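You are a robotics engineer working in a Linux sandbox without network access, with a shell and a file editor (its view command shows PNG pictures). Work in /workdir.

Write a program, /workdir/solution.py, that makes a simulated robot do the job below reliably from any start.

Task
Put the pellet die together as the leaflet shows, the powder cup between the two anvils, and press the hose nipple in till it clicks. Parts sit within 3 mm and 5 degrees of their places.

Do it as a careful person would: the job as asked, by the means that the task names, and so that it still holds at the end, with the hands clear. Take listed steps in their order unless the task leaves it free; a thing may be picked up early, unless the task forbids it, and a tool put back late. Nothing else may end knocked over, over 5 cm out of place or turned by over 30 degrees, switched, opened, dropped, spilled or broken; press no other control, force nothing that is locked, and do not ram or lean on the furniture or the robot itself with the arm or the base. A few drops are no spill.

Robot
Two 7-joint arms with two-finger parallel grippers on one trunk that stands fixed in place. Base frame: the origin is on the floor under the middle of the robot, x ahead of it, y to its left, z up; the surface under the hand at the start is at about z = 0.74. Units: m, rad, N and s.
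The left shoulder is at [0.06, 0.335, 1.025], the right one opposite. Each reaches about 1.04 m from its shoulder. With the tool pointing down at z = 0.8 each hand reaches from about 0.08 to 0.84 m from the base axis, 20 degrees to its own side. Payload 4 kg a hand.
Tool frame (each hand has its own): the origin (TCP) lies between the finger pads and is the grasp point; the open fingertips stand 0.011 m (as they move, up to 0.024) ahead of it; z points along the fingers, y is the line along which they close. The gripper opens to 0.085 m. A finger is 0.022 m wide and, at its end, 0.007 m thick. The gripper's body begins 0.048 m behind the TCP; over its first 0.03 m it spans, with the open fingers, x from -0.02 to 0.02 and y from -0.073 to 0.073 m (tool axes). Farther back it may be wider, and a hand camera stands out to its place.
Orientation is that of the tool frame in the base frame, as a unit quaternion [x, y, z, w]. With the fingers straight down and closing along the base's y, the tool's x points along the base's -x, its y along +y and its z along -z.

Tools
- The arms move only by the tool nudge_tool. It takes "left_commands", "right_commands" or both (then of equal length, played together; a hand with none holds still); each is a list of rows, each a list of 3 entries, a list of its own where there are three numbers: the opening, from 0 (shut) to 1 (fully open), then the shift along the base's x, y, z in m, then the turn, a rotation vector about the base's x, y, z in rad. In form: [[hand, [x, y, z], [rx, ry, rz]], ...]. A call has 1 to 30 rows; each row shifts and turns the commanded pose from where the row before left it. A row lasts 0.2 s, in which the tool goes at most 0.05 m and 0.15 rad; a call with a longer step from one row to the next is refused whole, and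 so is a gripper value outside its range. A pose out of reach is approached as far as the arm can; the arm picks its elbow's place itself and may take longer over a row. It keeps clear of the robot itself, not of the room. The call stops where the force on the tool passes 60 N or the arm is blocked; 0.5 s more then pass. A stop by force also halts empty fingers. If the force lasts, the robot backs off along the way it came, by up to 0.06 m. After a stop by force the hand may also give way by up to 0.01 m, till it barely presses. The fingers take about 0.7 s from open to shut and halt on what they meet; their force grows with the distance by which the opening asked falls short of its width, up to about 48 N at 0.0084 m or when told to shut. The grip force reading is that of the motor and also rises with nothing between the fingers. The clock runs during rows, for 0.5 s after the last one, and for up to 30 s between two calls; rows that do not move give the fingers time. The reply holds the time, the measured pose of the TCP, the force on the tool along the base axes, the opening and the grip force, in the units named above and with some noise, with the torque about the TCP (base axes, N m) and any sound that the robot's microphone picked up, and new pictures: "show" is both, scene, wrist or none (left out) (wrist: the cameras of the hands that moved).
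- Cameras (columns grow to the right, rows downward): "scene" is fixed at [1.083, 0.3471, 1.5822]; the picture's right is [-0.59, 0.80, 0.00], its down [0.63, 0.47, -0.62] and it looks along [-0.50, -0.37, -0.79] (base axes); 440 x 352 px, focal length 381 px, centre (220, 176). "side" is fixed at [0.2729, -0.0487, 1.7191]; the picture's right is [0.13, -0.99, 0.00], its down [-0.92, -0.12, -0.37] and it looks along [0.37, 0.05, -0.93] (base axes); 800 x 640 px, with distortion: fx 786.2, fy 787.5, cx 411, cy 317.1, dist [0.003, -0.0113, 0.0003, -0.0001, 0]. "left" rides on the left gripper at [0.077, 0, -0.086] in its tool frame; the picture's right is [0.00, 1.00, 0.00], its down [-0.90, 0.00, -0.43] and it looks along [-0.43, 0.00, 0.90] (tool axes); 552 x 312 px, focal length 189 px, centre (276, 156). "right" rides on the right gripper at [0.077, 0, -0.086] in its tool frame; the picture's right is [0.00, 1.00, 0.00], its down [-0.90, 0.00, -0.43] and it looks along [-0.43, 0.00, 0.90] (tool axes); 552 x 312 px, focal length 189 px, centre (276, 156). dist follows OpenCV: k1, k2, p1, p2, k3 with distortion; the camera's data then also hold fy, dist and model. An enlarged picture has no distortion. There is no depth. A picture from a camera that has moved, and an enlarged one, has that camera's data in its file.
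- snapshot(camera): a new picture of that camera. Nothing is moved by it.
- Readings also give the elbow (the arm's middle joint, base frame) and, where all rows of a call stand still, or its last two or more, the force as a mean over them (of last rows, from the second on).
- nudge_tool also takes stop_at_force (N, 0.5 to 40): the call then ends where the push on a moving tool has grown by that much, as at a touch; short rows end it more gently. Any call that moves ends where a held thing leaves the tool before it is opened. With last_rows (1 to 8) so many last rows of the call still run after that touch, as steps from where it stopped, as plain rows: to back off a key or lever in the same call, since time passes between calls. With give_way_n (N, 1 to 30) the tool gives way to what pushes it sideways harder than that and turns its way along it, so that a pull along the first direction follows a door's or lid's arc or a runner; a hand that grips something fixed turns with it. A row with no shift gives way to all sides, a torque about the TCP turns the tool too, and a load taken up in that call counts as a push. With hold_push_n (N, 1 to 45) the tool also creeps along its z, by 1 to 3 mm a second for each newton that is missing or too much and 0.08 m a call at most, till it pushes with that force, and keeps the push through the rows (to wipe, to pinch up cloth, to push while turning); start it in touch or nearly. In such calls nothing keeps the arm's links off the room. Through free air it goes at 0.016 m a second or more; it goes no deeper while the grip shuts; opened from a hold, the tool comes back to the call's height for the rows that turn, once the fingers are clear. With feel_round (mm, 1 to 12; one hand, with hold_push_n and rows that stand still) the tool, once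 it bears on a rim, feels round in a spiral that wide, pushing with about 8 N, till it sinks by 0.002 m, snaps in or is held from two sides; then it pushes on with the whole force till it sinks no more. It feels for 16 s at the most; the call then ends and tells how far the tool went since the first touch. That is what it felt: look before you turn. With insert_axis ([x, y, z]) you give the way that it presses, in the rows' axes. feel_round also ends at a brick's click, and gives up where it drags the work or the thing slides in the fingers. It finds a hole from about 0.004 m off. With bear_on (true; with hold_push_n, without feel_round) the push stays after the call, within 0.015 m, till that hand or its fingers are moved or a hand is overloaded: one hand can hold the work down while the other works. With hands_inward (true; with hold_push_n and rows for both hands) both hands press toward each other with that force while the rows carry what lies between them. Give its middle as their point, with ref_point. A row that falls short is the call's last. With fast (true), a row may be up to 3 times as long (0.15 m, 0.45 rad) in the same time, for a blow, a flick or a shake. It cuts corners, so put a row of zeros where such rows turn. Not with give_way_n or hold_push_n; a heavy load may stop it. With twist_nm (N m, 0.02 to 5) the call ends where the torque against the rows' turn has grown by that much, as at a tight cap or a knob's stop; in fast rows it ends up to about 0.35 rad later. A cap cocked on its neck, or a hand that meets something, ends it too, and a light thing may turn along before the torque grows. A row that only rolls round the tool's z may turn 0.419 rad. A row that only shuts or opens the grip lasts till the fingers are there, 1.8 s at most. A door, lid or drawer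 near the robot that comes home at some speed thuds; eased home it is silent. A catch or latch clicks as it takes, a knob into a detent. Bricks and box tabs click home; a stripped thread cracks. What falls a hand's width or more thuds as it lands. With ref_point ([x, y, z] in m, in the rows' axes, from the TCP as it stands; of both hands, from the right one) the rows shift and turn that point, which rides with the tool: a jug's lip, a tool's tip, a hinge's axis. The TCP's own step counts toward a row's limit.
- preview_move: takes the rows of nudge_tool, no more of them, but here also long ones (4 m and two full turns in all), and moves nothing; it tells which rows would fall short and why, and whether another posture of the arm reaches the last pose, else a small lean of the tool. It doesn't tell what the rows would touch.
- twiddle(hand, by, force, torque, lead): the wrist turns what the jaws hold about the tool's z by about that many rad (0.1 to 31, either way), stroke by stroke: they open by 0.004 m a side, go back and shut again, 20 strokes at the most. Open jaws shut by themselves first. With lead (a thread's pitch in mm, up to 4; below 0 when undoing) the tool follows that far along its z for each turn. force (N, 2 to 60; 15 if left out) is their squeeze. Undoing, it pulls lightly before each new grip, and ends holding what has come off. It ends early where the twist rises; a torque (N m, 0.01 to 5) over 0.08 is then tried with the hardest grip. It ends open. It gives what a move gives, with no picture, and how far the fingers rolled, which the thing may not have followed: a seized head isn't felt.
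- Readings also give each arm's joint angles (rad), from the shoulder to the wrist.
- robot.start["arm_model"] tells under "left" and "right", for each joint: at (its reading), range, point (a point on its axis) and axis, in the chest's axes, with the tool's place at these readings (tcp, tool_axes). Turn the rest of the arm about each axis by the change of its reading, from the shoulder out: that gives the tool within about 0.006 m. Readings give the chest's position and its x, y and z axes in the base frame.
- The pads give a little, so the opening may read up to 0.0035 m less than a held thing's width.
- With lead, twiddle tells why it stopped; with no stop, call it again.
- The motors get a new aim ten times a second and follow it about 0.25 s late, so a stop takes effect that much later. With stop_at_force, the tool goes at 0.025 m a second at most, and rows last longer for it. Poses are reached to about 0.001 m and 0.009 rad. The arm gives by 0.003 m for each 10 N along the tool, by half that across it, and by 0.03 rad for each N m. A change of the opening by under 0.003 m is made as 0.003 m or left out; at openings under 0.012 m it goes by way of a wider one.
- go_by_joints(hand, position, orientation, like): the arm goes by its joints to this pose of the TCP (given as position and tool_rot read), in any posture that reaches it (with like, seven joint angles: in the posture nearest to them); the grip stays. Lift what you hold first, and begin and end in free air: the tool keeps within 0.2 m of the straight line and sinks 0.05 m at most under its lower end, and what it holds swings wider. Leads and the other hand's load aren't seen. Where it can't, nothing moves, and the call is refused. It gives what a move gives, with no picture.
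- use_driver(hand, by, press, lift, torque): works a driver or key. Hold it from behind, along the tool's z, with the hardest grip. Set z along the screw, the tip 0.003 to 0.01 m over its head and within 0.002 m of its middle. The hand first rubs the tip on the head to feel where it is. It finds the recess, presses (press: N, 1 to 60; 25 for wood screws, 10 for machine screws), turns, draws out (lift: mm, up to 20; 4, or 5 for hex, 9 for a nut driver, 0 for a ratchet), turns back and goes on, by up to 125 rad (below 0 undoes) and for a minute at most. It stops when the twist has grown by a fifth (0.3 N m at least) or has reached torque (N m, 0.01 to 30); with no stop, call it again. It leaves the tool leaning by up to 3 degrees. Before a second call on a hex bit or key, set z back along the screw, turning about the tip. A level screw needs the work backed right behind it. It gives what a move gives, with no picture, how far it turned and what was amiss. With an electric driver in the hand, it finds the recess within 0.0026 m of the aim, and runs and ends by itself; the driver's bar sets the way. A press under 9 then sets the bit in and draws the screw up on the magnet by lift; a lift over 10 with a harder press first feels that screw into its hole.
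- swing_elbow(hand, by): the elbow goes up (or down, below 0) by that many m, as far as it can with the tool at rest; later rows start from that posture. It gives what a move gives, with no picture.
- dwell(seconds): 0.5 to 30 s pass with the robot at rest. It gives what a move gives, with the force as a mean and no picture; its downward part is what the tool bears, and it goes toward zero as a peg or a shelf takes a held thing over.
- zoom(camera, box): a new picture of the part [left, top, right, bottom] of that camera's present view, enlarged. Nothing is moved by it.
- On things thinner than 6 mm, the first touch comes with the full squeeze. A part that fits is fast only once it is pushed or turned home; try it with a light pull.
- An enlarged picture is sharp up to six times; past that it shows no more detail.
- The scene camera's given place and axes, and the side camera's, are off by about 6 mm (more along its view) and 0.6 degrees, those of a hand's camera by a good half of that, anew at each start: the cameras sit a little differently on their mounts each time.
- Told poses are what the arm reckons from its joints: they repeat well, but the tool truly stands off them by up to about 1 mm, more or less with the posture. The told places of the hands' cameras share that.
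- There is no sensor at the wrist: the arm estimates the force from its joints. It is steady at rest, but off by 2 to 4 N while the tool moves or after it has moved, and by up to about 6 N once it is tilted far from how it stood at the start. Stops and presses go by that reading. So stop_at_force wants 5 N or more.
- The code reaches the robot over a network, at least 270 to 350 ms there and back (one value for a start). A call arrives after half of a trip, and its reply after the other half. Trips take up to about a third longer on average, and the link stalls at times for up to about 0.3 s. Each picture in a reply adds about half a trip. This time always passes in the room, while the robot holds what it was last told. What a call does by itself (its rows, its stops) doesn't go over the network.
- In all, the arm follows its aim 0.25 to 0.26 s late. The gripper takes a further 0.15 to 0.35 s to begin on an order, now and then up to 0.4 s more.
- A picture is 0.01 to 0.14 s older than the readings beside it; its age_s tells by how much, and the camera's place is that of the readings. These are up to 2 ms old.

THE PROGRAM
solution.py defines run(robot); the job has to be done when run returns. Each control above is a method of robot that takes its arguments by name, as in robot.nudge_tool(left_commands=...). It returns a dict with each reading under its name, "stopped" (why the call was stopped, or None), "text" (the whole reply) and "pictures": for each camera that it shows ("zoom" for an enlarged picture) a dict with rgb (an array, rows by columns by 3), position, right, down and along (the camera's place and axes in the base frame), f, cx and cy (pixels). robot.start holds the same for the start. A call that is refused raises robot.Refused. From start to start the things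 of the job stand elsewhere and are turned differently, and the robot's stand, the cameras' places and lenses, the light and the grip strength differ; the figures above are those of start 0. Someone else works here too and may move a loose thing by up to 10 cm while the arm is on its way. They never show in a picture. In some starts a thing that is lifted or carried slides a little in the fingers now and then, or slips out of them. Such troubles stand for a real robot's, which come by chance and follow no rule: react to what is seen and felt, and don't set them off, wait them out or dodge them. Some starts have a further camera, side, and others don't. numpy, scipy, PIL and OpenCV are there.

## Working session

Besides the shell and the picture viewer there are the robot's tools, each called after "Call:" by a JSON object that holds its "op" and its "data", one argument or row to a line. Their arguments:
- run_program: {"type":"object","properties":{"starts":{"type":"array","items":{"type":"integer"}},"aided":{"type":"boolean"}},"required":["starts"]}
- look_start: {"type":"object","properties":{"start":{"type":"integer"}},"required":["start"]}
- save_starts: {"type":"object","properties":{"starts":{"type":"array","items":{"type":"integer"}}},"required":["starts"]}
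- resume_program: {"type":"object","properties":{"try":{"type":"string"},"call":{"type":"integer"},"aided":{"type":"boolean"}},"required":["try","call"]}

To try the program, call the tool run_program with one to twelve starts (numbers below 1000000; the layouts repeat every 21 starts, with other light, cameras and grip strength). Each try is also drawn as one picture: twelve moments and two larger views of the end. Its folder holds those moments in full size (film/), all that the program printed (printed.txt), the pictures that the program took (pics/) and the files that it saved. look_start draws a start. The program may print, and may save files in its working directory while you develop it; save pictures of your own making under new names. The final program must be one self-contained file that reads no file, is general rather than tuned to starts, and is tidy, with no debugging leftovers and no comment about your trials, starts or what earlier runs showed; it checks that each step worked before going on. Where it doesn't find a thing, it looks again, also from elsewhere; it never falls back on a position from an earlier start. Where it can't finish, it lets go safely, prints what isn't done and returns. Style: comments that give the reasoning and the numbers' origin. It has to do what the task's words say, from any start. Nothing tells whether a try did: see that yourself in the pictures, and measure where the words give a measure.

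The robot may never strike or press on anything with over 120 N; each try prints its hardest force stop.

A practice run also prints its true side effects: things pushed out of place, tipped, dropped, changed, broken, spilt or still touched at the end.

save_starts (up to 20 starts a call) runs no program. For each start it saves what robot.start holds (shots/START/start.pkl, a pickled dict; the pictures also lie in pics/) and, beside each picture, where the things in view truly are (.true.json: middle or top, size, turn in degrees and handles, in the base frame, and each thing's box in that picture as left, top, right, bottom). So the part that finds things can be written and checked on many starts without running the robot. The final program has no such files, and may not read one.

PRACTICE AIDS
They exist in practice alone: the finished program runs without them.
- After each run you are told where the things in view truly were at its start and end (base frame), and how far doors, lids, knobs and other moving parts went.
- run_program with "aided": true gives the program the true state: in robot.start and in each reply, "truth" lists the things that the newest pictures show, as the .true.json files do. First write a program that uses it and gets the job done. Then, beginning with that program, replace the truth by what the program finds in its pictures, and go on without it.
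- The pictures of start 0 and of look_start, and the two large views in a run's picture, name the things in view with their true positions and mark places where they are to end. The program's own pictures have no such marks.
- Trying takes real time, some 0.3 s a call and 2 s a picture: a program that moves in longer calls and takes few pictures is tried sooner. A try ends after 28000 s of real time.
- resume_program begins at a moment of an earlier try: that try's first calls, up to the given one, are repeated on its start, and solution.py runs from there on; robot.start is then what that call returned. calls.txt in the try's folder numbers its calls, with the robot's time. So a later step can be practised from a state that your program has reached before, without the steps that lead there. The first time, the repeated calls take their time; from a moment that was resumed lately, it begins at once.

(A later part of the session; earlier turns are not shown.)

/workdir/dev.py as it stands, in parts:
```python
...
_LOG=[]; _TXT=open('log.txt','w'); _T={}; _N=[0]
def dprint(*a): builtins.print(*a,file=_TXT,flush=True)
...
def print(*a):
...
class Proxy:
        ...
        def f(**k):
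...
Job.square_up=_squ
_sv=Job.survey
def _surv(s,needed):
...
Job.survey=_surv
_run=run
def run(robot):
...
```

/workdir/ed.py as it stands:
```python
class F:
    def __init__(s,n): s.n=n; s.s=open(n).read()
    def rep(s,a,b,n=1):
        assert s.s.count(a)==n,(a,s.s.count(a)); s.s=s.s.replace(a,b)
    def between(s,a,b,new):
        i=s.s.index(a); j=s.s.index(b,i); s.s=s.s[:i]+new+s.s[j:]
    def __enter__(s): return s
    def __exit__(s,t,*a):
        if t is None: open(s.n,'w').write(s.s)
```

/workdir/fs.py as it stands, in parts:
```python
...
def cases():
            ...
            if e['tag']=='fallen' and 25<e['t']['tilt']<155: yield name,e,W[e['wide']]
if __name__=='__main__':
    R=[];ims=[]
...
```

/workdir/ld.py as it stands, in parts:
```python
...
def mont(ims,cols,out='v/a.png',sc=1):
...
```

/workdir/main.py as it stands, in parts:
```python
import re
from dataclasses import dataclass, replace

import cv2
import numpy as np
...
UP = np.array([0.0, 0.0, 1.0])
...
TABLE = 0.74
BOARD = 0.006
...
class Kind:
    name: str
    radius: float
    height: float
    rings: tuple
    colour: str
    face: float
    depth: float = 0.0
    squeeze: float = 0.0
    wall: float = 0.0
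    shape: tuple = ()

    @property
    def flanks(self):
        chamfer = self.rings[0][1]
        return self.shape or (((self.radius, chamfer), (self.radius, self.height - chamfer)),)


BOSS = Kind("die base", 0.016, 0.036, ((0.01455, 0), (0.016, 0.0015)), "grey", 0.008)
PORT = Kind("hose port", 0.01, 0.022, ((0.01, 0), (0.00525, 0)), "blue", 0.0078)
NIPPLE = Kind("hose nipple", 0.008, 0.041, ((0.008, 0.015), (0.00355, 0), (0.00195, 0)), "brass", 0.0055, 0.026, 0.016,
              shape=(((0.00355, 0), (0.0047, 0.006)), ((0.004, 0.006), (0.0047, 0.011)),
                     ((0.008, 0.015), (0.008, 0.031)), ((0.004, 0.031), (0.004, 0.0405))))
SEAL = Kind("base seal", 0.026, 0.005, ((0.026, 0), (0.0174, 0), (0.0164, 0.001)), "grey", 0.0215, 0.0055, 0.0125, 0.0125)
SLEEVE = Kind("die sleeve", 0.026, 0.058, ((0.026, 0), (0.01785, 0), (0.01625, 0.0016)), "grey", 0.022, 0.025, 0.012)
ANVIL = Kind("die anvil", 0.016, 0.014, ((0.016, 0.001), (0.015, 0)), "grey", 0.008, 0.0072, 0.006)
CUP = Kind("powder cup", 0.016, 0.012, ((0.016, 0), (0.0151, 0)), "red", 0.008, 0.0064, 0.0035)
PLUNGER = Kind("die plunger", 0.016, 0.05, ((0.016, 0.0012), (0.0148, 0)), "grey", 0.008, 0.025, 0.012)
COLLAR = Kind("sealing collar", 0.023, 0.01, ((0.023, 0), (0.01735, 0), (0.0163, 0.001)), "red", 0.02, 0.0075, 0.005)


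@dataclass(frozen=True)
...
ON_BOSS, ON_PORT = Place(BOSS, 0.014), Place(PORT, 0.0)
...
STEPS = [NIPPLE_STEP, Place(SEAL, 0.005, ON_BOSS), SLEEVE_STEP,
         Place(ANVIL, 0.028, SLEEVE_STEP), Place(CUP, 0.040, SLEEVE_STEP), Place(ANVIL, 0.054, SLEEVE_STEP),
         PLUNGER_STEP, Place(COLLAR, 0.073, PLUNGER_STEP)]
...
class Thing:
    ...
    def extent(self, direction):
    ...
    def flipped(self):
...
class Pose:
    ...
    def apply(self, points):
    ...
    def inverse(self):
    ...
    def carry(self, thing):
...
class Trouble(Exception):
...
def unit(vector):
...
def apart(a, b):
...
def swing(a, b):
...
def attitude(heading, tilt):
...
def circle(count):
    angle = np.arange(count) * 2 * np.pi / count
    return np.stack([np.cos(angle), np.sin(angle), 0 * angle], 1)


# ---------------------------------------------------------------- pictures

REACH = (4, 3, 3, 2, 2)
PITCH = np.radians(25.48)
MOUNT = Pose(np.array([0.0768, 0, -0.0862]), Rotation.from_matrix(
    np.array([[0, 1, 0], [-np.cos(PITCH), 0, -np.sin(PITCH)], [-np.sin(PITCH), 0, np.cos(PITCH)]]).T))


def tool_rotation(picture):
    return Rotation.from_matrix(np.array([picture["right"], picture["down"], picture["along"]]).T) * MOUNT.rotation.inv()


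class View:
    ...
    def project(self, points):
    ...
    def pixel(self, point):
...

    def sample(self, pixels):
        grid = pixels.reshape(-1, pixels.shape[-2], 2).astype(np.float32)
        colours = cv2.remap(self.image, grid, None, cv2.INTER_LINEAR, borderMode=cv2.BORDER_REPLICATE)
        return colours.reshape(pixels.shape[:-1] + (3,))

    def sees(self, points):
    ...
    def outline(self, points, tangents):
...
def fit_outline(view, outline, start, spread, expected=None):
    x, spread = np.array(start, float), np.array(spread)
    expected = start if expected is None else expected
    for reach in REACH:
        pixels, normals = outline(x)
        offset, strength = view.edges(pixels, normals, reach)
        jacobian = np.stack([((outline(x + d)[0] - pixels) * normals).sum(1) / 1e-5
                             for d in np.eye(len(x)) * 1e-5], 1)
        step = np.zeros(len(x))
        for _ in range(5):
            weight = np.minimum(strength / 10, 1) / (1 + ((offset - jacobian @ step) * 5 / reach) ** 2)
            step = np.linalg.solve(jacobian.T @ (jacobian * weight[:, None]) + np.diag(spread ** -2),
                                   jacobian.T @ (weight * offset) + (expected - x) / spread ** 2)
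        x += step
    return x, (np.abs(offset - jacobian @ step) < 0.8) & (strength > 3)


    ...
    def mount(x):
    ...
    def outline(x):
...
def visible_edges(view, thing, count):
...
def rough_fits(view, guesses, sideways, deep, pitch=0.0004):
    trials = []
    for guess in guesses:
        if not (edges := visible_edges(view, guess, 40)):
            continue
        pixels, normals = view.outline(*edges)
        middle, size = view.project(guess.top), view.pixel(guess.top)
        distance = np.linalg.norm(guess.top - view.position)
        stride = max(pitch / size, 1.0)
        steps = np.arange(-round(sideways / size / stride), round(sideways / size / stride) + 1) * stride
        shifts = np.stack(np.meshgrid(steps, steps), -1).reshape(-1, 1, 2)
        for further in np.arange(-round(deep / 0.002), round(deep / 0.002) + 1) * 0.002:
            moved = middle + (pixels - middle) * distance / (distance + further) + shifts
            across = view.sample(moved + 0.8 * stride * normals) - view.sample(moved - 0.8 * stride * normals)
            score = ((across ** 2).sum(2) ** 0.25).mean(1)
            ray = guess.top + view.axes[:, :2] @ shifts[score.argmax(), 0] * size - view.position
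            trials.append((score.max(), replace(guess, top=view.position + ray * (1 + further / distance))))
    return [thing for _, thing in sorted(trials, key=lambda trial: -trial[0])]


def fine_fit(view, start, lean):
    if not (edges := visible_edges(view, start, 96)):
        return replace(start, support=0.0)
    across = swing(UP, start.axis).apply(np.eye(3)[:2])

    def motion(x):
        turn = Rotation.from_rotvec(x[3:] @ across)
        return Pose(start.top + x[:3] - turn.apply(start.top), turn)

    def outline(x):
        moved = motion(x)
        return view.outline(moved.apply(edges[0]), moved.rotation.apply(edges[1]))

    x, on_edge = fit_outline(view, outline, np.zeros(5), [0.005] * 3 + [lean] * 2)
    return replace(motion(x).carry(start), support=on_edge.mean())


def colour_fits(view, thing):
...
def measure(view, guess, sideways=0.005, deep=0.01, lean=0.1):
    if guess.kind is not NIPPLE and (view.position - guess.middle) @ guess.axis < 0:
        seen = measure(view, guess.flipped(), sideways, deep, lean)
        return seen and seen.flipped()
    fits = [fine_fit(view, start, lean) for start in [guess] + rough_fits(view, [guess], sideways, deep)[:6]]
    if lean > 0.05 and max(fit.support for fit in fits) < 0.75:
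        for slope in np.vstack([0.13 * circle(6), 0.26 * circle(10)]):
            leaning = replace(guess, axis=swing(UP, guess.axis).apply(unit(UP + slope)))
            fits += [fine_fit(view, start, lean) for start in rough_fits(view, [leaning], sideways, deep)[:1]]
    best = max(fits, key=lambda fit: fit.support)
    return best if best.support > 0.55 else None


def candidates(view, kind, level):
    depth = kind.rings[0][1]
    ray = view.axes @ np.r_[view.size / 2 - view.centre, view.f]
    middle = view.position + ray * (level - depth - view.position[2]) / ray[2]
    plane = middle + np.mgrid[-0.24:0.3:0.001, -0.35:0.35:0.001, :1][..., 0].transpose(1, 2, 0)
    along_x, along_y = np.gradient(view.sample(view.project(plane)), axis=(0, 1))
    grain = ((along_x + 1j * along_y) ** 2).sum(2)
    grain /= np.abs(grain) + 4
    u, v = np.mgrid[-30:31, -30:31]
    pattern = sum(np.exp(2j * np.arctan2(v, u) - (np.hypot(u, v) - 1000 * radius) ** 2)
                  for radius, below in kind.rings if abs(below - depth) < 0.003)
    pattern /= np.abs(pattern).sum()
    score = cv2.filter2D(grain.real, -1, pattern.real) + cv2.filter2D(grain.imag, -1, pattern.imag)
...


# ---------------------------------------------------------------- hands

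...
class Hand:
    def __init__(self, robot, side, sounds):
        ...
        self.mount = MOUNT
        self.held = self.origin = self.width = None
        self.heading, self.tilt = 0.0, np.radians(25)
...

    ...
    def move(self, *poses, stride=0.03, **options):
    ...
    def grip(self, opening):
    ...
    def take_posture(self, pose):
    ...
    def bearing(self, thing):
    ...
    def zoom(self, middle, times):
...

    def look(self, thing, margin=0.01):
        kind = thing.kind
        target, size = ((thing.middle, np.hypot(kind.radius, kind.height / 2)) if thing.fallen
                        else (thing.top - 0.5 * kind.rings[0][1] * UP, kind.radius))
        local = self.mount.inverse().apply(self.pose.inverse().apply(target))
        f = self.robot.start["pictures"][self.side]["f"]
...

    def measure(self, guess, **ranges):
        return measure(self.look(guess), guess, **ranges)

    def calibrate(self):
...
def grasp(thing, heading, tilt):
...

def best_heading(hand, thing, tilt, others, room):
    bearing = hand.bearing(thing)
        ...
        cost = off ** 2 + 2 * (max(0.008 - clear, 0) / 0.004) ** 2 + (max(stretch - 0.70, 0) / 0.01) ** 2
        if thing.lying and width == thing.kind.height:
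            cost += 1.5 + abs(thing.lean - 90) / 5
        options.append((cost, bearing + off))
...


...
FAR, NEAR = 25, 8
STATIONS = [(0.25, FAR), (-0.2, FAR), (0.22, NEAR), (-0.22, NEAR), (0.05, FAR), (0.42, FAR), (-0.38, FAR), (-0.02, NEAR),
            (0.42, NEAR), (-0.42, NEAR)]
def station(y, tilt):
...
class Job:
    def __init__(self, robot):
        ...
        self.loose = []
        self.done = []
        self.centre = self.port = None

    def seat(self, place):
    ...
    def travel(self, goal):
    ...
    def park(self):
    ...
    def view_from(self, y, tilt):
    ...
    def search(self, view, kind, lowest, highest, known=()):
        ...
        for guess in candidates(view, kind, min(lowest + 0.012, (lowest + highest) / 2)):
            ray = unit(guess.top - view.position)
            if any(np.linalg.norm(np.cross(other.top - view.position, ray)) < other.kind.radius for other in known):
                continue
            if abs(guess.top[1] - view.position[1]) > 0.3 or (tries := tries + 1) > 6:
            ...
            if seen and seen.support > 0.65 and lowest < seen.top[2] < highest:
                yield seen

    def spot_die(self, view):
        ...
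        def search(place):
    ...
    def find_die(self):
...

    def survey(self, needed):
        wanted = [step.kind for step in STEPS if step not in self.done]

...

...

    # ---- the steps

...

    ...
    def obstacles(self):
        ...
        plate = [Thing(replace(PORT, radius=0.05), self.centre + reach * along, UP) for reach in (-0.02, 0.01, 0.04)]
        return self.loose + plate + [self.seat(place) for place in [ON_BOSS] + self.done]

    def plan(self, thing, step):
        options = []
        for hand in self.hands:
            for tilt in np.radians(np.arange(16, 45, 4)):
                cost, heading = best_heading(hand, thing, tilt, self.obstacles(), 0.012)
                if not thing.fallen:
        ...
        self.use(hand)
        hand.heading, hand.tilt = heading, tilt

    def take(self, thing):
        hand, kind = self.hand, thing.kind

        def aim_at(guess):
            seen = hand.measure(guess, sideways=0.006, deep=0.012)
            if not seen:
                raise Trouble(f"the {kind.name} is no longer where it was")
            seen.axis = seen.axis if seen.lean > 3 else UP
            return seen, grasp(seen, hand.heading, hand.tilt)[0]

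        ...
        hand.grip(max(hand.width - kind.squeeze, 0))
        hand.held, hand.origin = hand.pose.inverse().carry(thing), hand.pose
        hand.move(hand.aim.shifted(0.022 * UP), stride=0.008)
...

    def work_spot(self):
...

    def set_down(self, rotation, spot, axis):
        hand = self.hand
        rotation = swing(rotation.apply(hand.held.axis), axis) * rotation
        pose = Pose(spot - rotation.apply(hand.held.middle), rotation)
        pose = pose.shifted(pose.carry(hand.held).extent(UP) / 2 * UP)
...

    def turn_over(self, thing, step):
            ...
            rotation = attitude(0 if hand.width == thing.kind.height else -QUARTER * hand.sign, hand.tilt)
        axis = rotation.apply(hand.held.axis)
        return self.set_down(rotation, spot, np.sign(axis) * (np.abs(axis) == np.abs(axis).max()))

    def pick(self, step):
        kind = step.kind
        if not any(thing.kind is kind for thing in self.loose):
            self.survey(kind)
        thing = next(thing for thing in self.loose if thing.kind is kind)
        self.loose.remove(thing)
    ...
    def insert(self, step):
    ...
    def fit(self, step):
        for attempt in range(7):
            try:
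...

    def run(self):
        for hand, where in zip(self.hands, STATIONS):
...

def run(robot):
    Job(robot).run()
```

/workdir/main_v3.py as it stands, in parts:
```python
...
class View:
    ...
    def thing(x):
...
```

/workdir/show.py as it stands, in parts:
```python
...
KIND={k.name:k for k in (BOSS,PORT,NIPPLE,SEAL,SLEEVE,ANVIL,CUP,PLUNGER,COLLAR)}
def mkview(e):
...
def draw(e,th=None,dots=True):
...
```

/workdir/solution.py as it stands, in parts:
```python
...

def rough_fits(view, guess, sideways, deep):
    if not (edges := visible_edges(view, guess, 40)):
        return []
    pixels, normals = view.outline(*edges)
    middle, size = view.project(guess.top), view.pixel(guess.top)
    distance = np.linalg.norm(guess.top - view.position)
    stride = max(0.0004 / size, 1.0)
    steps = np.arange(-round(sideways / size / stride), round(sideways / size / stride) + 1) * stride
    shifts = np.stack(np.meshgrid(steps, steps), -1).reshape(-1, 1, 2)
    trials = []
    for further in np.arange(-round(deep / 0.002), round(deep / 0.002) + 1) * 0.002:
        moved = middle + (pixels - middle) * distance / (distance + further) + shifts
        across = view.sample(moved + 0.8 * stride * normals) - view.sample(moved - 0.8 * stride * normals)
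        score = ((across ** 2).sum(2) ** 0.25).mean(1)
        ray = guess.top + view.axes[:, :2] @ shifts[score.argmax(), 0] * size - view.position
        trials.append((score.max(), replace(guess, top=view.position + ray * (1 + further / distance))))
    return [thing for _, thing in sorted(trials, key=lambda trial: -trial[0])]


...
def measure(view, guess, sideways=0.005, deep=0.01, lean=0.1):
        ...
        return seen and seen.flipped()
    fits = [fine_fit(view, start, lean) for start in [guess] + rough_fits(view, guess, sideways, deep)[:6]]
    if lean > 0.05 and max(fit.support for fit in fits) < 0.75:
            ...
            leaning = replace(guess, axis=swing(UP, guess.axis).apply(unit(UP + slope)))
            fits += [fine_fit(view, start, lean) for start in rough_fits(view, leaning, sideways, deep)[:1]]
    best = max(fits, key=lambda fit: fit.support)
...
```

View /workdir/v/a.png

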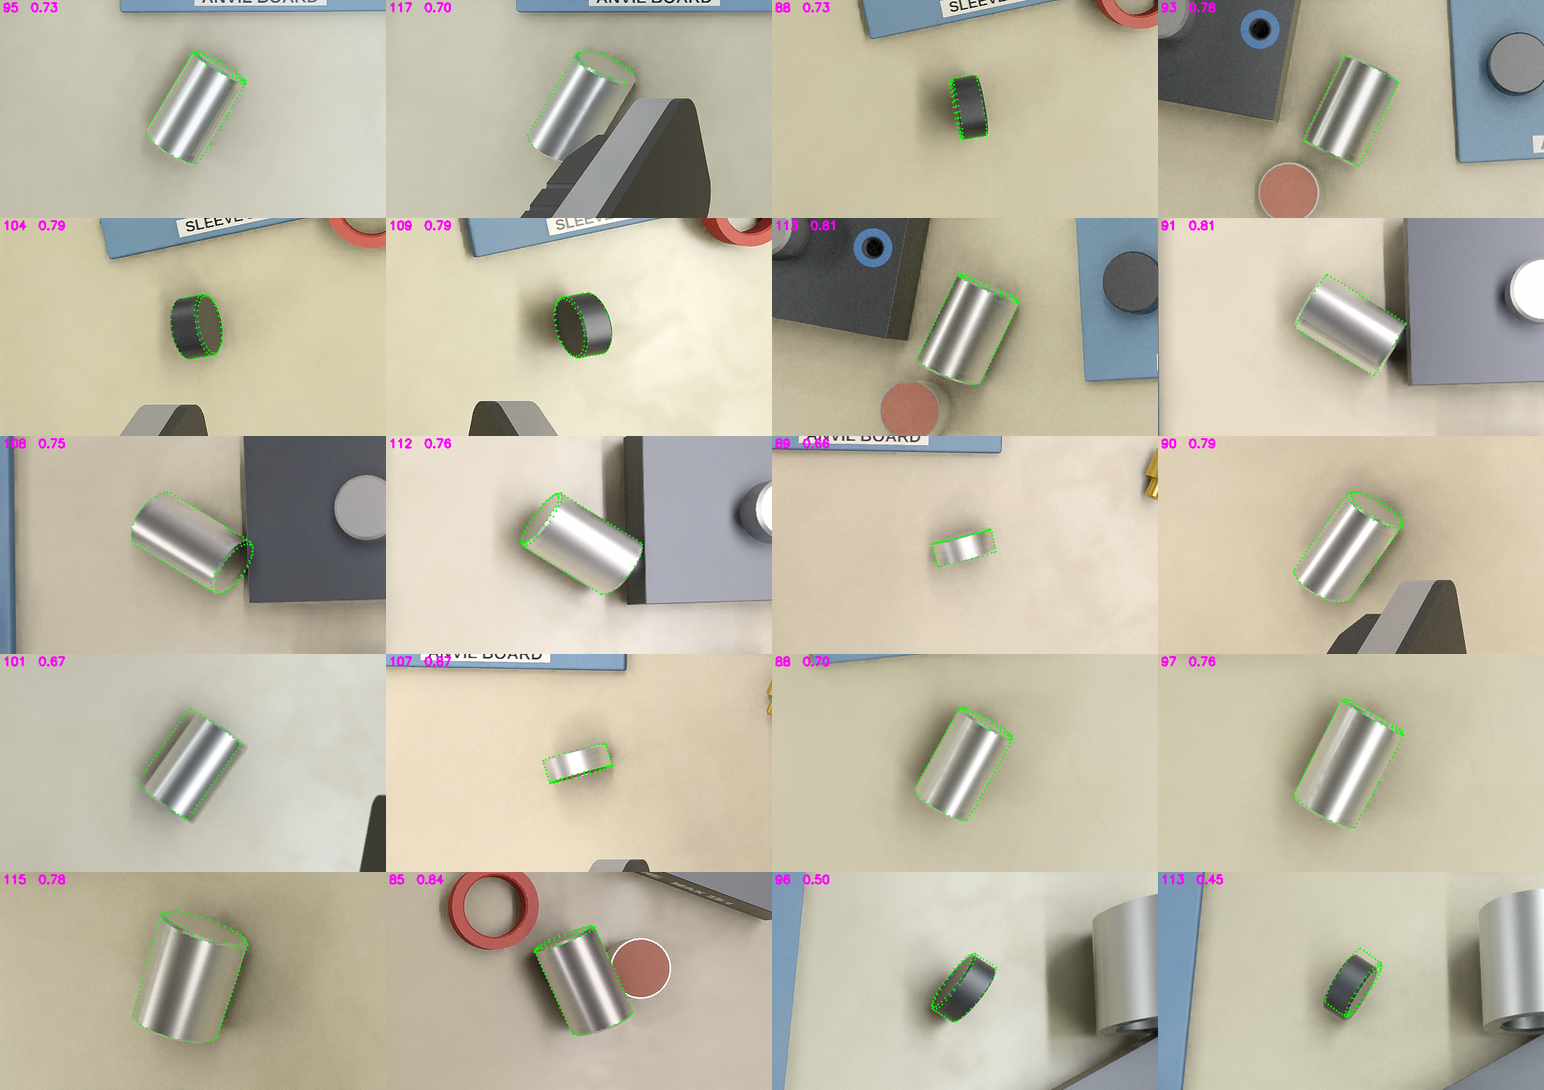

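```bash
cd /workdir && python - <<'E'
from ed import F
with F('main.py') as f:
    f.between('def visible_edges(','def rough_fits(','''def visible_edges(view, thing, count):
    axis, sight = thing.axis, view.position - thing.top
    out = swing(UP, axis).apply(circle(count))
    facing = unit(sight) @ axis > 0.15
    rings = thing.kind.rings[:1 if thing.lying else None] if facing else ()
    edges = [(depth, radius * out, np.cross(axis, out)) for radius, depth in rings]
    sight -= (sight @ axis) * axis
    for ends in thing.kind.flanks if thing.lying else ():
        for radius, depth in set(ends) - set(rings):
            near = out[out @ sight > radius]
            edges.append((depth, radius * near, np.cross(axis, near)))
        radii, depths = np.linspace(*ends, int(count * (ends[1][1] - ends[0][1]) / 0.08) + 4)[1:-1].T[..., None]
        graze = np.arccos(min(radii.mean() / np.linalg.norm(sight), 1))
        for side in Rotation.from_rotvec([graze * axis, -graze * axis]).apply(unit(sight)):
            edges.append((depths, radii * side, axis + 0 * depths))
    if not edges:
        return None
    points = np.vstack([thing.top - depth * axis + radial for depth, radial, _ in edges])
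    seen = view.sees(points)
    return (points[seen], np.vstack([tangent for *_, tangent in edges])[seen]) if seen.mean() > 0.3 else None


''')
E
cat > fs2.py <<'E'
from fs import *
def grain_of(image):
    along_y, along_x = np.gradient(image, axis=(0, 1))
    return ((along_x + 1j * along_y) ** 2).sum(2)
def any_pose(view, kind, point, NS=6, HP=2.0, C=1.0, BL=2.5):
    grain = grain_of(view.image - cv2.GaussianBlur(view.image, (0, 0), HP))
    grain /= np.abs(grain) + C
    field = cv2.GaussianBlur(np.dstack([grain.real, grain.imag]).astype(np.float32), (0, 0), BL)
    leans = (90,) if kind.height > 2 * kind.radius else (0, 30, 45, 60, 75, 90)
    ray = unit(point - view.position)
    trials = []
    size = view.pixel(point)
    steps = np.arange(-0.025/size, 0.025/size, 3)
    shifts = np.stack(np.meshgrid(steps, steps), -1).reshape(-1, 1, 2)
    for lean in np.radians(leans):
        for axis in np.sin(lean) * circle(max(int(48 * np.sin(lean)), 1)) + np.cos(lean) * UP:
            if kind is NIPPLE or axis @ ray < 0 or lean < 1.5:
              guess = Thing(kind, point, axis if kind is NIPPLE or axis @ ray < 0 else -axis)
              middle = point + ray * (TABLE + BOARD / 2 + guess.extent(UP) / 2 - point[2]) / ray[2]
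              guess = replace(guess, top=middle + guess.axis * kind.height / 2)
              if edges := visible_edges(view, guess, 40):
                pixels, normals = view.outline(*edges)
                want = (normals @ [1, 1j]) ** 2
                got = cv2.remap(field, (pixels + shifts).astype(np.float32), None, cv2.INTER_NEAREST)
                score = (got[..., 0] @ want.real + got[..., 1] @ want.imag) / len(want)
                r = guess.top + view.axes[:, :2] @ shifts[score.argmax(), 0] * size - view.position
                trials.append((score.max(), replace(guess, top=view.position + r * (guess.top[2]-view.position[2])/r[2])))
    starts=[t for _,t in sorted(trials,key=lambda t:-t[0])[:NS]]
    fits = [measure(view, start, 0.002, 0.006, 0.2) for start in starts]
    return max(filter(None, fits), key=lambda fit: fit.support, default=None)
if __name__=='__main__':
    kw=eval('dict(%s)'%(sys.argv[1] if len(sys.argv)>1 else ''))
    rng=np.random.default_rng(0); R={}; ims=[]
    for i,(name,e,w) in enumerate(cases()):
        v=mkview(e); K=KIND[e['kind']]; c=np.array(e['t']['centre'])
        t0=time.time()
        r=any_pose(v,K,c+np.r_[rng.normal(0,.007,2),0],**kw)
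        R.setdefault(K.name,[]).append('none' if r is None else f"{np.linalg.norm(r.middle-c)*1e3:.0f}/{r.support:.2f}")
        if r is None or np.linalg.norm(r.middle-c)>.006 or r.support<.65:
            ims.append(draw(dict(e,res=(0,0,r.support)) if r else e,r))
    print(kw,time.time()-t0)
    for k,l in R.items(): print(k,' '.join(l))
    mont(ims[:16],4,'v/a.png',0.7)
E
export OMP_NUM_THREADS=1; (python fs2.py "NS=3,HP=2.0,C=3" > /tmp/a.txt &  python fs2.py "NS=3,HP=1.2,C=0.7" > /tmp/b.txt; wait); cat /tmp/a.txt /tmp/b.txt
```

```text
{'NS': 3, 'HP': 2.0, 'C': 3} 0.7712814807891846
die sleeve 1/0.97 1/0.82 1/0.99 1/0.94 1/0.79 2/0.95 1/0.87 2/0.99 2/0.94 2/0.98 2/0.87 4/0.95 3/0.96 3/0.96 5/0.99
hose nipple none none none 2/0.82 3/0.70 4/0.89 none 3/0.72 4/0.76 none none none none none none none none none none none none none none none none
die plunger 2/0.85 8/0.93 12/0.85 2/0.82 2/0.88 3/0.95 1/0.82 2/0.82 1/0.78 1/0.88 13/0.75 1/0.79 1/0.85 3/0.81 2/0.92 2/0.94 2/0.93 3/0.89 1/0.91
die anvil 3/0.77 2/0.83 2/0.82 20/0.77 17/0.78
powder cup 1/0.89 1/0.93 2/0.94 5/0.72
sealing collar 3/0.96 3/0.99
{'NS': 3, 'HP': 1.2, 'C': 0.7} 0.7756843566894531
die sleeve 1/0.97 1/0.82 1/0.99 1/0.94 1/0.79 2/0.95 1/0.87 2/0.99 2/0.94 2/0.98 2/0.87 4/0.95 3/0.96 3/0.96 5/0.99
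hose nipple none 8/0.60 none 2/0.82 3/0.70 4/0.89 1/0.85 3/0.72 4/0.76 none none none 5/0.74 none 5/0.83 none none none none 2/0.87 none none none 4/0.83 none
die plunger 2/0.85 8/0.93 12/0.85 2/0.82 2/0.88 3/0.95 1/0.82 2/0.82 1/0.78 1/0.88 13/0.75 1/0.79 1/0.85 3/0.81 2/0.93 2/0.94 2/0.93 3/0.89 1/0.91
die anvil 3/0.77 2/0.83 2/0.82 20/0.74 17/0.78
powder cup 1/0.89 1/0.93 2/0.94 5/0.73
sealing collar 3/0.96 3/0.99
```

```bash
cd /workdir && cat > fs4.py <<'E'
import fs2
from fs2 import *
ims=[]
rng=np.random.default_rng(0)
def fake(view,start,*a): return replace(start,support=0.1)
fs2.measure=fake
for i,(name,e,w) in enumerate(cases()):
    v=mkview(e); K=KIND[e['kind']]; c=np.array(e['t']['centre'])
    if K is NIPPLE and len(ims)<12:
        r=any_pose(v,K,c+np.r_[rng.normal(0,.007,2),0],NS=1,HP=2,C=3)
        ims.append(draw(dict(e,res=(0,0,r.support)),r))
mont(ims,4,'v/a.png',0.7)
E
python fs4.py
```

```text
(no output)
```

View /workdir/v/a.png

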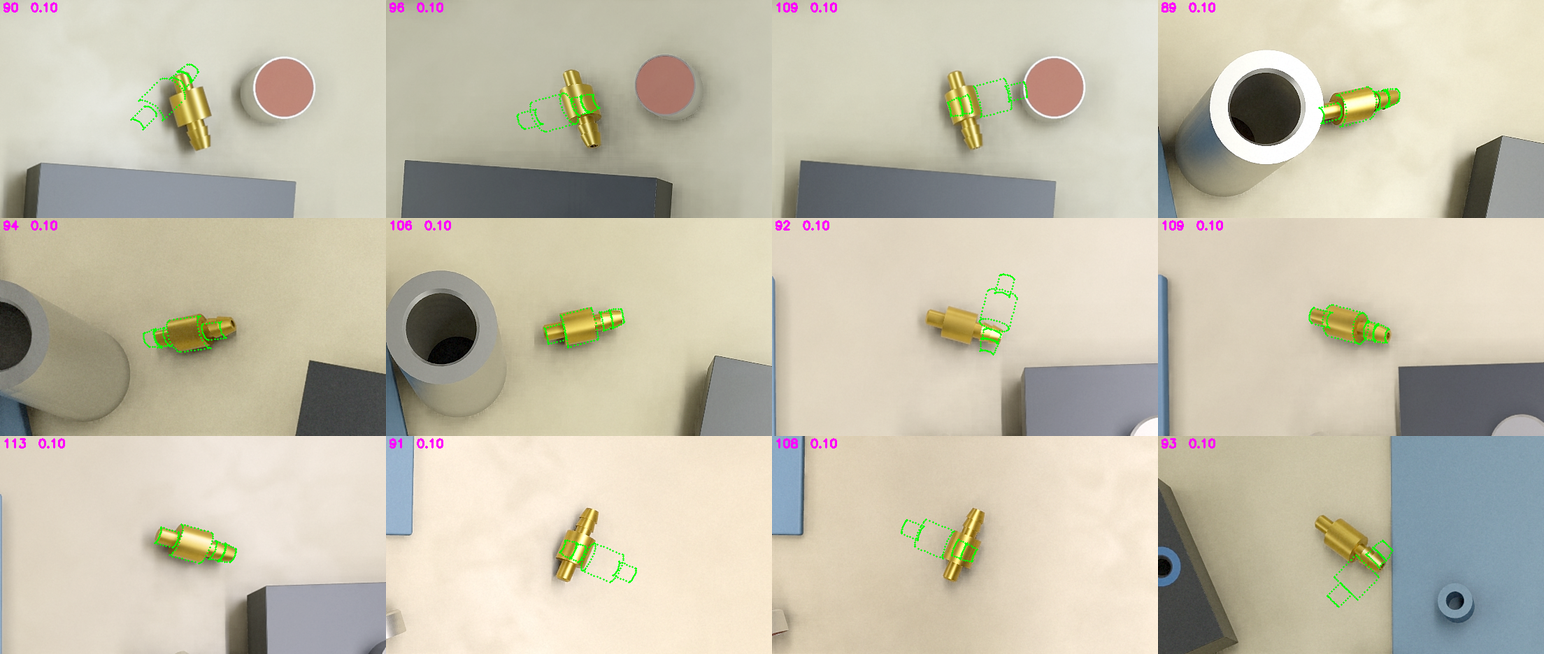

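```bash
cd /workdir && python - <<'E'
from ed import F
with F('main.py') as f:
    f.rep('''            near = out[out @ sight > radius]
''','''            near = out[out @ sight > radius][::round(max(0.016 / radius, 1))]
''')
E
export OMP_NUM_THREADS=1; (python fs2.py "NS=4,HP=2.0,C=3" > /tmp/a.txt &  python fs2.py "NS=4,HP=1.2,C=0.7,BL=2" > /tmp/b.txt; wait); cat /tmp/a.txt /tmp/b.txt
```

```text
{'NS': 4, 'HP': 2.0, 'C': 3} 0.9923601150512695
die sleeve 1/0.97 1/0.82 1/0.99 1/0.94 1/0.79 2/0.95 1/0.87 2/0.99 2/0.94 2/0.98 2/0.87 4/0.95 3/0.96 3/0.96 5/0.99
hose nipple 1/0.85 3/0.82 0/0.84 4/0.88 3/0.78 3/0.90 1/0.90 3/0.77 2/0.81 3/0.86 1/0.92 3/0.81 4/0.82 3/0.89 3/0.88 6/0.83 3/0.88 2/0.80 2/0.77 2/0.92 8/0.88 2/0.89 5/0.83 1/0.85 4/0.84
die plunger 2/0.85 8/0.93 12/0.85 2/0.82 2/0.88 3/0.95 1/0.82 2/0.82 1/0.78 1/0.88 13/0.75 1/0.79 1/0.85 3/0.81 2/0.92 2/0.94 2/0.93 3/0.89 1/0.91
die anvil 3/0.77 3/0.83 2/0.82 20/0.77 17/0.78
powder cup 1/0.89 1/0.93 2/0.94 5/0.72
sealing collar 3/0.96 3/0.99
{'NS': 4, 'HP': 1.2, 'C': 0.7, 'BL': 2} 1.0158400535583496
die sleeve 1/0.97 1/0.82 1/0.99 1/0.94 1/0.79 2/0.95 1/0.87 2/0.99 2/0.94 2/0.98 2/0.87 4/0.95 3/0.96 3/0.96 5/0.99
hose nipple 1/0.85 3/0.82 0/0.84 4/0.88 3/0.78 3/0.90 1/0.90 4/0.77 2/0.81 3/0.86 1/0.92 3/0.81 4/0.82 3/0.89 3/0.88 7/0.84 3/0.88 2/0.80 2/0.77 2/0.92 8/0.88 3/0.89 5/0.83 1/0.85 4/0.85
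die plunger 2/0.85 8/0.93 12/0.85 2/0.82 2/0.88 3/0.95 1/0.82 2/0.82 1/0.78 1/0.88 14/0.76 1/0.79 1/0.85 3/0.81 2/0.92 2/0.94 2/0.93 3/0.89 1/0.91
die anvil 3/0.77 3/0.83 2/0.82 20/0.74 17/0.78
powder cup 1/0.89 1/0.93 2/0.94 5/0.72
sealing collar 3/0.96 3/0.99
```

```bash
cd /workdir && cp main.py main_v4.py && python - <<'E'
from ed import F
with F('main.py') as f:
    f.between('def candidates(','# ---------------------------------------------------------------- hands','''def grain(image):
    along_rows, along_columns = np.gradient(image, axis=(0, 1))
    field = ((along_rows + 1j * along_columns) ** 2).sum(2)
    field /= np.abs(field) + 4
    return np.dstack([field.real, field.imag])


def level_grid(view, level, pitch):
    middle = view.on_level(view.position + view.axes @ np.r_[view.size / 2 - view.centre, view.f], level)
    return middle + np.mgrid[-0.24:0.3:pitch, -0.35:0.35:pitch, :1][..., 0].transpose(1, 2, 0)


def peaks(grid, score, least):
    found = (score == cv2.dilate(score, np.ones((15, 15)))) & (score > least)
    return grid[found][np.argsort(-score[found])]


def candidates(view, kind, level):
    depth = kind.rings[0][1]
    grid = level_grid(view, level - depth, 0.001)
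    field = grain(view.sample(view.project(grid)))
    u, v = np.mgrid[-30:31, -30:31]
    pattern = sum(np.exp(2j * np.arctan2(v, u) - (np.hypot(u, v) - 1000 * radius) ** 2)
                  for radius, below in kind.rings if abs(below - depth) < 0.003)
    pattern /= np.abs(pattern).sum()
    score = cv2.filter2D(field[..., 0], -1, pattern.real) + cv2.filter2D(field[..., 1], -1, pattern.imag)
    things = [Thing(kind, point + depth * UP, UP) for point in peaks(grid, score, 0.45)]
    return [thing for thing in things if view.sees(thing.top[None])[0] and colour_fits(view, thing)]


def blotches(view, kind, known):
    grid = level_grid(view, TABLE + kind.radius, 0.002)
    picture, free = view.sample(view.project(grid)), view.sees(grid)
    for other in known:
        for point in other.top, other.middle, other.foot:
            free &= view.off_sight(point, grid) > other.kind.radius + 0.002
    backgrounds = cv2.medianBlur(picture.astype(np.uint8), 41), np.median(picture[free], axis=0)
    odd = np.min([np.linalg.norm(picture - background, axis=2) for background in backgrounds], axis=0)
    odd = np.minimum(odd / 40, 1) ** 2 * free * (picture[..., 2] < 1.25 * picture[..., 0] + 5)
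    score = cv2.GaussianBlur(odd, (0, 0), kind.size / 0.002 / 2.2)
    return peaks(grid, score * (grid[..., 0] > 0.3) * (np.abs(grid[..., 1] - view.position[1]) < 0.28), 0.3)


def any_pose(view, kind, point):
    field = cv2.GaussianBlur(grain(view.image - cv2.GaussianBlur(view.image, (0, 0), 2)), (0, 0), 2.5)
    shifts = square(0.025 / view.pixel(point), 3)
    leans = np.radians((0, 90) if kind.height > 2 * kind.radius else (0, 15, 30, 45, 60, 75, 90))
    axes = np.vstack([np.sin(lean) * circle(int(47 * np.sin(lean)) + 1) + np.cos(lean) * UP for lean in leans])
    trials = []
    for floor in TABLE + BOARD / 2, TABLE + PORT.height:
        for axis in axes:
            guess = Thing(kind, point, axis if kind is NIPPLE or axis @ (view.position - point) > 0 else -axis)
            guess.top = view.on_level(point, floor + guess.extent(UP) / 2) + guess.axis * kind.height / 2
            if edges := visible_edges(view, guess, 40):
                pixels, normals = view.outline(*edges)
                wanted = (normals @ [1j, 1]) ** 2
                found = cv2.remap(field, (pixels + shifts).astype(np.float32), None, cv2.INTER_NEAREST)
                score = (found[..., 0] @ wanted.real + found[..., 1] @ wanted.imag) / len(wanted)
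                top = view.on_level(view.nudged(guess.top, shifts[score.argmax(), 0]), guess.top[2])
                trials.append((score.max(), replace(guess, top=top)))
    fits = [measure(view, start, 0.002, 0.006, 0.2) for start in best_first(trials)[:5]]
    return max(filter(None, fits), key=lambda fit: fit.support, default=None)


def right_way_up(view, thing):
    facing = unit(view.position - thing.middle) @ thing.axis
    if thing.kind is not CUP or abs(facing) < 0.3:
        return thing
    front = thing if facing > 0 else thing.flipped()
    return front if colour_fits(view, front) else front.flipped()


''')
    f.rep('''    def sample(self, pixels):''','''    def nudged(self, point, pixels):
        return point + self.axes[:, :2] @ pixels * self.pixel(point)

    def on_level(self, point, level):
        ray = point - self.position
        return self.position + ray * (level - self.position[2]) / ray[2]

    def off_sight(self, point, targets):
        return np.linalg.norm(np.cross(point - self.position, unit(targets - self.position)), axis=-1)

    def sample(self, pixels):''')
    f.rep('''        steps = np.arange(-round(sideways / size / stride), round(sideways / size / stride) + 1) * stride
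        shifts = np.stack(np.meshgrid(steps, steps), -1).reshape(-1, 1, 2)
        for further in np.arange(-round(deep / 0.002), round(deep / 0.002) + 1) * 0.002:
''','''        shifts = square(sideways / size, stride)
        for further in either_way(deep, 0.002):
''')
    f.between('def rough_fits(','def fine_fit(','''def rough_fits(view, guess, sideways, deep):
    if not (edges := visible_edges(view, guess, 40)):
        return []
    pixels, normals = view.outline(*edges)
    middle, distance = view.project(guess.top), np.linalg.norm(guess.top - view.position)
    stride = max(0.0004 / view.pixel(guess.top), 1.0)
    shifts = square(sideways / view.pixel(guess.top), stride)
    trials = []
    for further in either_way(deep, 0.002):
        moved = middle + (pixels - middle) * distance / (distance + further) + shifts
        across = view.sample(moved + 0.8 * stride * normals) - view.sample(moved - 0.8 * stride * normals)
        score = ((across ** 2).sum(2) ** 0.25).mean(1)
        ray = view.nudged(guess.top, shifts[score.argmax(), 0]) - view.position
        trials.append((score.max(), replace(guess, top=view.position + ray * (1 + further / distance))))
    return best_first(trials)


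''')
    f.rep('rough_fits(view, [guess], sideways, deep)[:6]','rough_fits(view, guess, sideways, deep)[:6]')
    f.rep('rough_fits(view, [leaning], sideways, deep)[:1]','rough_fits(view, leaning, sideways, deep)[:1]')
    f.rep('''    return np.stack([np.cos(angle), np.sin(angle), 0 * angle], 1)
''','''    return np.stack([np.cos(angle), np.sin(angle), 0 * angle], 1)


def either_way(reach, step):
    return np.arange(-round(reach / step), round(reach / step) + 1) * step


def square(reach, step):
    return np.stack(np.meshgrid(*[either_way(reach, step)] * 2), -1).reshape(-1, 1, 2)


def best_first(trials):
    return [thing for _, thing in sorted(trials, key=lambda trial: -trial[0])]
''')
    f.rep('''    @property
    def flanks(self):''','''    @property
    def size(self):
        return np.hypot(self.radius, self.height / 2)

    @property
    def flanks(self):''')
    f.rep('''        target, size = ((thing.middle, np.hypot(kind.radius, kind.height / 2)) if thing.fallen
                        else (thing.top - 0.5 * kind.rings[0][1] * UP, kind.radius))
''','''        target, size = ((thing.middle, kind.size) if thing.fallen
                        else (thing.top - 0.5 * kind.rings[0][1] * UP, kind.radius))
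''')
    f.rep("REACH = (4, 3, 3, 2, 2)\n","")
    f.rep("for reach in REACH:","for reach in 4, 3, 3, 2, 2:")
    f.rep("self.held = self.origin = self.width = None","self.held = self.width = None")
    f.rep("hand.held, hand.origin = hand.pose.inverse().carry(thing), hand.pose","hand.held = hand.pose.inverse().carry(thing)")
    # headings that were tried
    f.rep("def best_heading(hand, thing, tilt, others, room):","def best_heading(hand, thing, tilt, others, room, tried=()):")
    f.rep('''        if thing.lying and width == thing.kind.height:
''','''        cost += 3 * sum(np.cos(pose.heading - heading) > 0.94 for heading in tried)
        if thing.lying and width == thing.kind.height:
''')
    f.rep('''        self.done = []
''','''        self.done = []
        self.grips = []
''')
    f.rep('''    def plan(self, thing, step):
        options = []
''','''    def plan(self, thing, step):
        options = []
''')
    f.rep("best_heading(hand, thing, tilt, self.obstacles(), 0.012)","best_heading(hand, thing, tilt, self.obstacles(), 0.012, self.tried(thing))")
    f.rep('''        hand.heading, hand.tilt = heading, tilt

''','''        hand.heading, hand.tilt = heading, tilt
        self.grips.append((thing, grasp(thing, heading, tilt)[0].heading))

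''')
    f.rep('''    @property
    def clicked(self):''','''    @property
    def known(self):
        return self.loose + [self.seat(place) for place in [ON_BOSS] + self.done]

    def missing(self, kind):
        wanted = sum(step.kind is kind for step in STEPS if step not in self.done)
        return wanted - sum(thing.kind is kind for thing in self.loose)

    def tried(self, thing):
        return [heading for other, heading in self.grips if other.kind is thing.kind and apart(other.middle, thing.middle) < 0.01]

    @property
    def clicked(self):''')
    f.rep('''            ray = unit(guess.top - view.position)
            if any(np.linalg.norm(np.cross(other.top - view.position, ray)) < other.kind.radius for other in known):
''','''            if any(view.off_sight(other.top, guess.top) < other.kind.radius for other in known):
''')
    f.between('    def survey(self, needed):','    # ---- the steps','''    def spot_standing(self, view):
        for kind in PARTS:
            lowest = TABLE + kind.height - 0.006
            self.loose += islice(self.search(view, kind, lowest, lowest + 0.034, self.known), self.missing(kind))

    def spot_fallen(self, view, kind):
        trials = []
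        for point in blotches(view, kind, self.known)[:8]:
            close = self.hand.zoom_on(point, kind.size + 0.03)
            seen = any_pose(close, kind, point)
            if seen and all(apart(seen.middle, other.middle) > other.kind.radius for other in self.known):
                trials.append((seen.support - 0.07 * len(self.tried(seen)), right_way_up(close, seen)))
        self.loose += best_first([trial for trial in trials if trial[0] > 0.72])[:1]

    def find(self, kind):
        for number, where in enumerate(STATIONS[:4] + STATIONS):
            view = self.view_from(*where)
            if self.centre is None and not self.spot_die(view):
                self.find_die()
                view = self.view_from(*where)
            self.spot_standing(view)
            if number >= 4 and self.missing(kind):
                self.spot_fallen(view, kind)
            if not any(map(self.missing, PARTS if number < 3 else [kind])):
                return
        self.loose = []
        raise Trouble(f"the {kind.name} is not to be seen")

''')
    f.rep("import re\nfrom dataclasses import dataclass, replace\n","import re\nfrom dataclasses import dataclass, replace\nfrom itertools import islice\n")
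    f.rep('''"red", 0.02, 0.0075, 0.005)
''','''"red", 0.02, 0.0075, 0.005)
PARTS = (SLEEVE, SEAL, COLLAR, CUP, NIPPLE, PLUNGER, ANVIL)
''')
    f.between('    def look(self, thing, margin=0.01):','    def measure(self, guess, **ranges):','''    def zoom_on(self, point, radius):
        local = self.mount.inverse().apply(self.pose.inverse().apply(point))
        f = self.robot.start["pictures"][self.side]["f"]
        return self.zoom(np.array([276, 156]) + f * local[:2] / local[2], np.clip(156 * local[2] / f / radius, 1, 6))

    def look(self, thing):
        if thing.fallen:
            return self.zoom_on(thing.middle, thing.kind.size + 0.01)
        return self.zoom_on(thing.top - thing.kind.rings[0][1] / 2 * UP, thing.kind.radius + 0.01)

''')
    f.rep("        return self.loose + plate + [self.seat(place) for place in [ON_BOSS] + self.done]","        return self.known + plate")
    f.rep('''            seen = hand.measure(guess, sideways=0.006, deep=0.012)
            if not seen:
                raise Trouble(f"the {kind.name} is no longer where it was")
''','''            view = hand.look(guess)
            if not (seen := measure(view, guess, sideways=0.006, deep=0.012)):
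                raise Trouble(f"the {kind.name} is no longer where it was")
            if right_way_up(view, seen).axis @ seen.axis < 0:
                self.loose.insert(0, seen.flipped())
                raise Trouble(f"the {kind.name} is the other way round")
''')
    f.rep('''        if not any(thing.kind is kind for thing in self.loose):
            self.survey(kind)
''','''        if self.missing(kind):
            self.find(kind)
''')
    f.rep("for attempt in range(7):","for attempt in range(10):")
    f.between('    def run(self):','def run(robot):','''    def get_ready(self):
        for hand, where in zip(self.hands, STATIONS):
            hand.take_posture(station(*where))
            if not hand.calibrate():
                hand.move(station(where[0], NEAR))
                hand.calibrate()

    def withdraw(self):
        hand = self.hand
        if hand.held:
            self.set_down(hand.pose.rotation, self.work_spot(), nearest_axis(hand.pose.carry(hand.held).axis))
        self.park()


''')
    f.rep("        axis = rotation.apply(hand.held.axis)\n        return self.set_down(rotation, spot, np.sign(axis) * (np.abs(axis) == np.abs(axis).max()))","        return self.set_down(rotation, spot)")
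    f.rep('''    def set_down(self, rotation, spot, axis):
        hand = self.hand
        rotation = swing(rotation.apply(hand.held.axis), axis) * rotation
''','''    def set_down(self, rotation, spot):
        hand = self.hand
        axis = rotation.apply(hand.held.axis)
        rotation = swing(axis, np.sign(axis) * (np.abs(axis) == np.abs(axis).max())) * rotation
''')
    f.rep("self.set_down(hand.pose.rotation, self.work_spot(), nearest_axis(hand.pose.carry(hand.held).axis))","self.set_down(hand.pose.rotation, self.work_spot())")
    f.rep('''def run(robot):
    Job(robot).run()''','''def run(robot):
    job = Job(robot)
    try:
        job.get_ready()
        for step in STEPS:
            job.fit(step)
    except (Trouble, robot.Refused) as trouble:
        left = ", ".join(step.kind.name for step in STEPS if step not in job.done)
        print(f"Not finished: {trouble}. Still to be fitted: {left}.")
    try:
        job.withdraw()
    except (Trouble, robot.Refused) as trouble:
        print(f"The hands could not be cleared: {trouble}.")''')
with F('dev.py') as f:
    f.between('_sv=Job.survey','_run=run','''_sv=Job.find
def _surv(s,needed):
    try: _sv(s,needed)
    finally:
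        if s.done or _N[0]>60: print('  lies',[(t['name'].split()[-1],t['centre'],t['tilt']) for t in _T.get('all',{}).values() if needed.name in t['name']])
Job.find=_surv
_ap=any_pose
def any_pose(view,kind,point):
    r=_ap(view,kind,point)
    tr=[t for t in (view.truth or []) if kind.name in t['name']]
    dprint(f"  #{view.call} ANY {kind.name} at {point}",r and f"sup {r.support:.2f} mid {r.middle} lean {r.lean:.0f}",[(t['centre'],t['tilt']) for t in tr])
    _LOG.append(dict(tag='any',who='any',call=view.call,args=view.args,kind=kind.name,point=point,truth=view.truth,**(dict(res=(r.top,r.axis,r.support)) if r else {})))
    return r
_cal=Hand.calibrate
def _calib(s):
    ok=_cal(s)
    if not ok: print('NOT CALIBRATED')
    return ok
Hand.calibrate=_calib
''')
E
grep -n "survey" main.py dev.py; python -c "import main"; cat scen1.py
```

```text
def _scen(job):
    for hand, where in zip(job.hands, STATIONS):
        hand.take_posture(station(*where)); hand.calibrate()
    import random
    k=int(abs(job.hands[0].pose.position[0]*0+robot_id[0]))
    step=[STEPS[0],STEPS[6],STEPS[2],STEPS[4],STEPS[3],STEPS[7]][k%6]
    print('KIND',step.kind.name)
    job.pick(step)
    h=job.hand
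    t=job.set_down(attitude(-QUARTER*h.sign,h.tilt),job.work_spot(),UP)
    # pretend it is upside down, to lay it on its side
    real=Hand.measure
    Hand.measure=lambda s,g,**k:(lambda r:r and r.flipped())(real(s,g.flipped(),**k))
    t=job.turn_over(t.flipped(),step).flipped()
    Hand.measure=real
    for w in STATIONS[2:4]+[STATIONS[7]]: candidates(job.view_from(*w),step.kind,0.76)
    if step.kind not in(NIPPLE,CUP): pass
    t=job.turn_over(t,step)
    job.plan(t,step); job.take(t)
robot_id=[0]
Job.run=_scen
_run2=run
def run(robot):
    robot_id[0]=round(robot.start['right_position'][0]*1e4)
    _run2(robot)
```

```bash
cd /workdir && python - <<'E'
from ed import F
with F('main.py') as f:
    f.rep('''                yield seen
''','''                known = [*known, seen]
                yield seen
''')
E
cat > scen3.py <<'E'

_ins=Job.insert; _S={}
def _insert(job,step):
    k=[i for i,s in enumerate(STEPS) if s is step][0]
    if k in _S['drop']:
        _S['drop'].remove(k); rng=_S['rng']; h=job.hand
        while True:
            p=np.array([rng.uniform(.52,.72),h.sign*rng.uniform(-.05,.35),0.84])
            if min([apart(p,t.top) for t in job.known])>.06 and apart(p,job.centre)>.11: break
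        job.travel(Pose(p,attitude(h.bearing(Thing(CUP,p,UP))+rng.uniform(-1,1),np.radians(rng.uniform(60,85)+(h.tilt*57-16)))))
        h.grip(0.085); h.held=None
        raise Trouble('TEST DROP '+step.kind.name)
    _ins(job,step)
Job.insert=_insert
_run2=run
def run(robot):
    _S['rng']=rng=np.random.default_rng(round(robot.start['right_position'][0]*1e4))
    _S['drop']=[4]+list(rng.choice([0,2,3,6],2,replace=False))
    _run2(robot)
E
cat main.py dev.py scen3.py > solution.py
```

```text
(no output)
```

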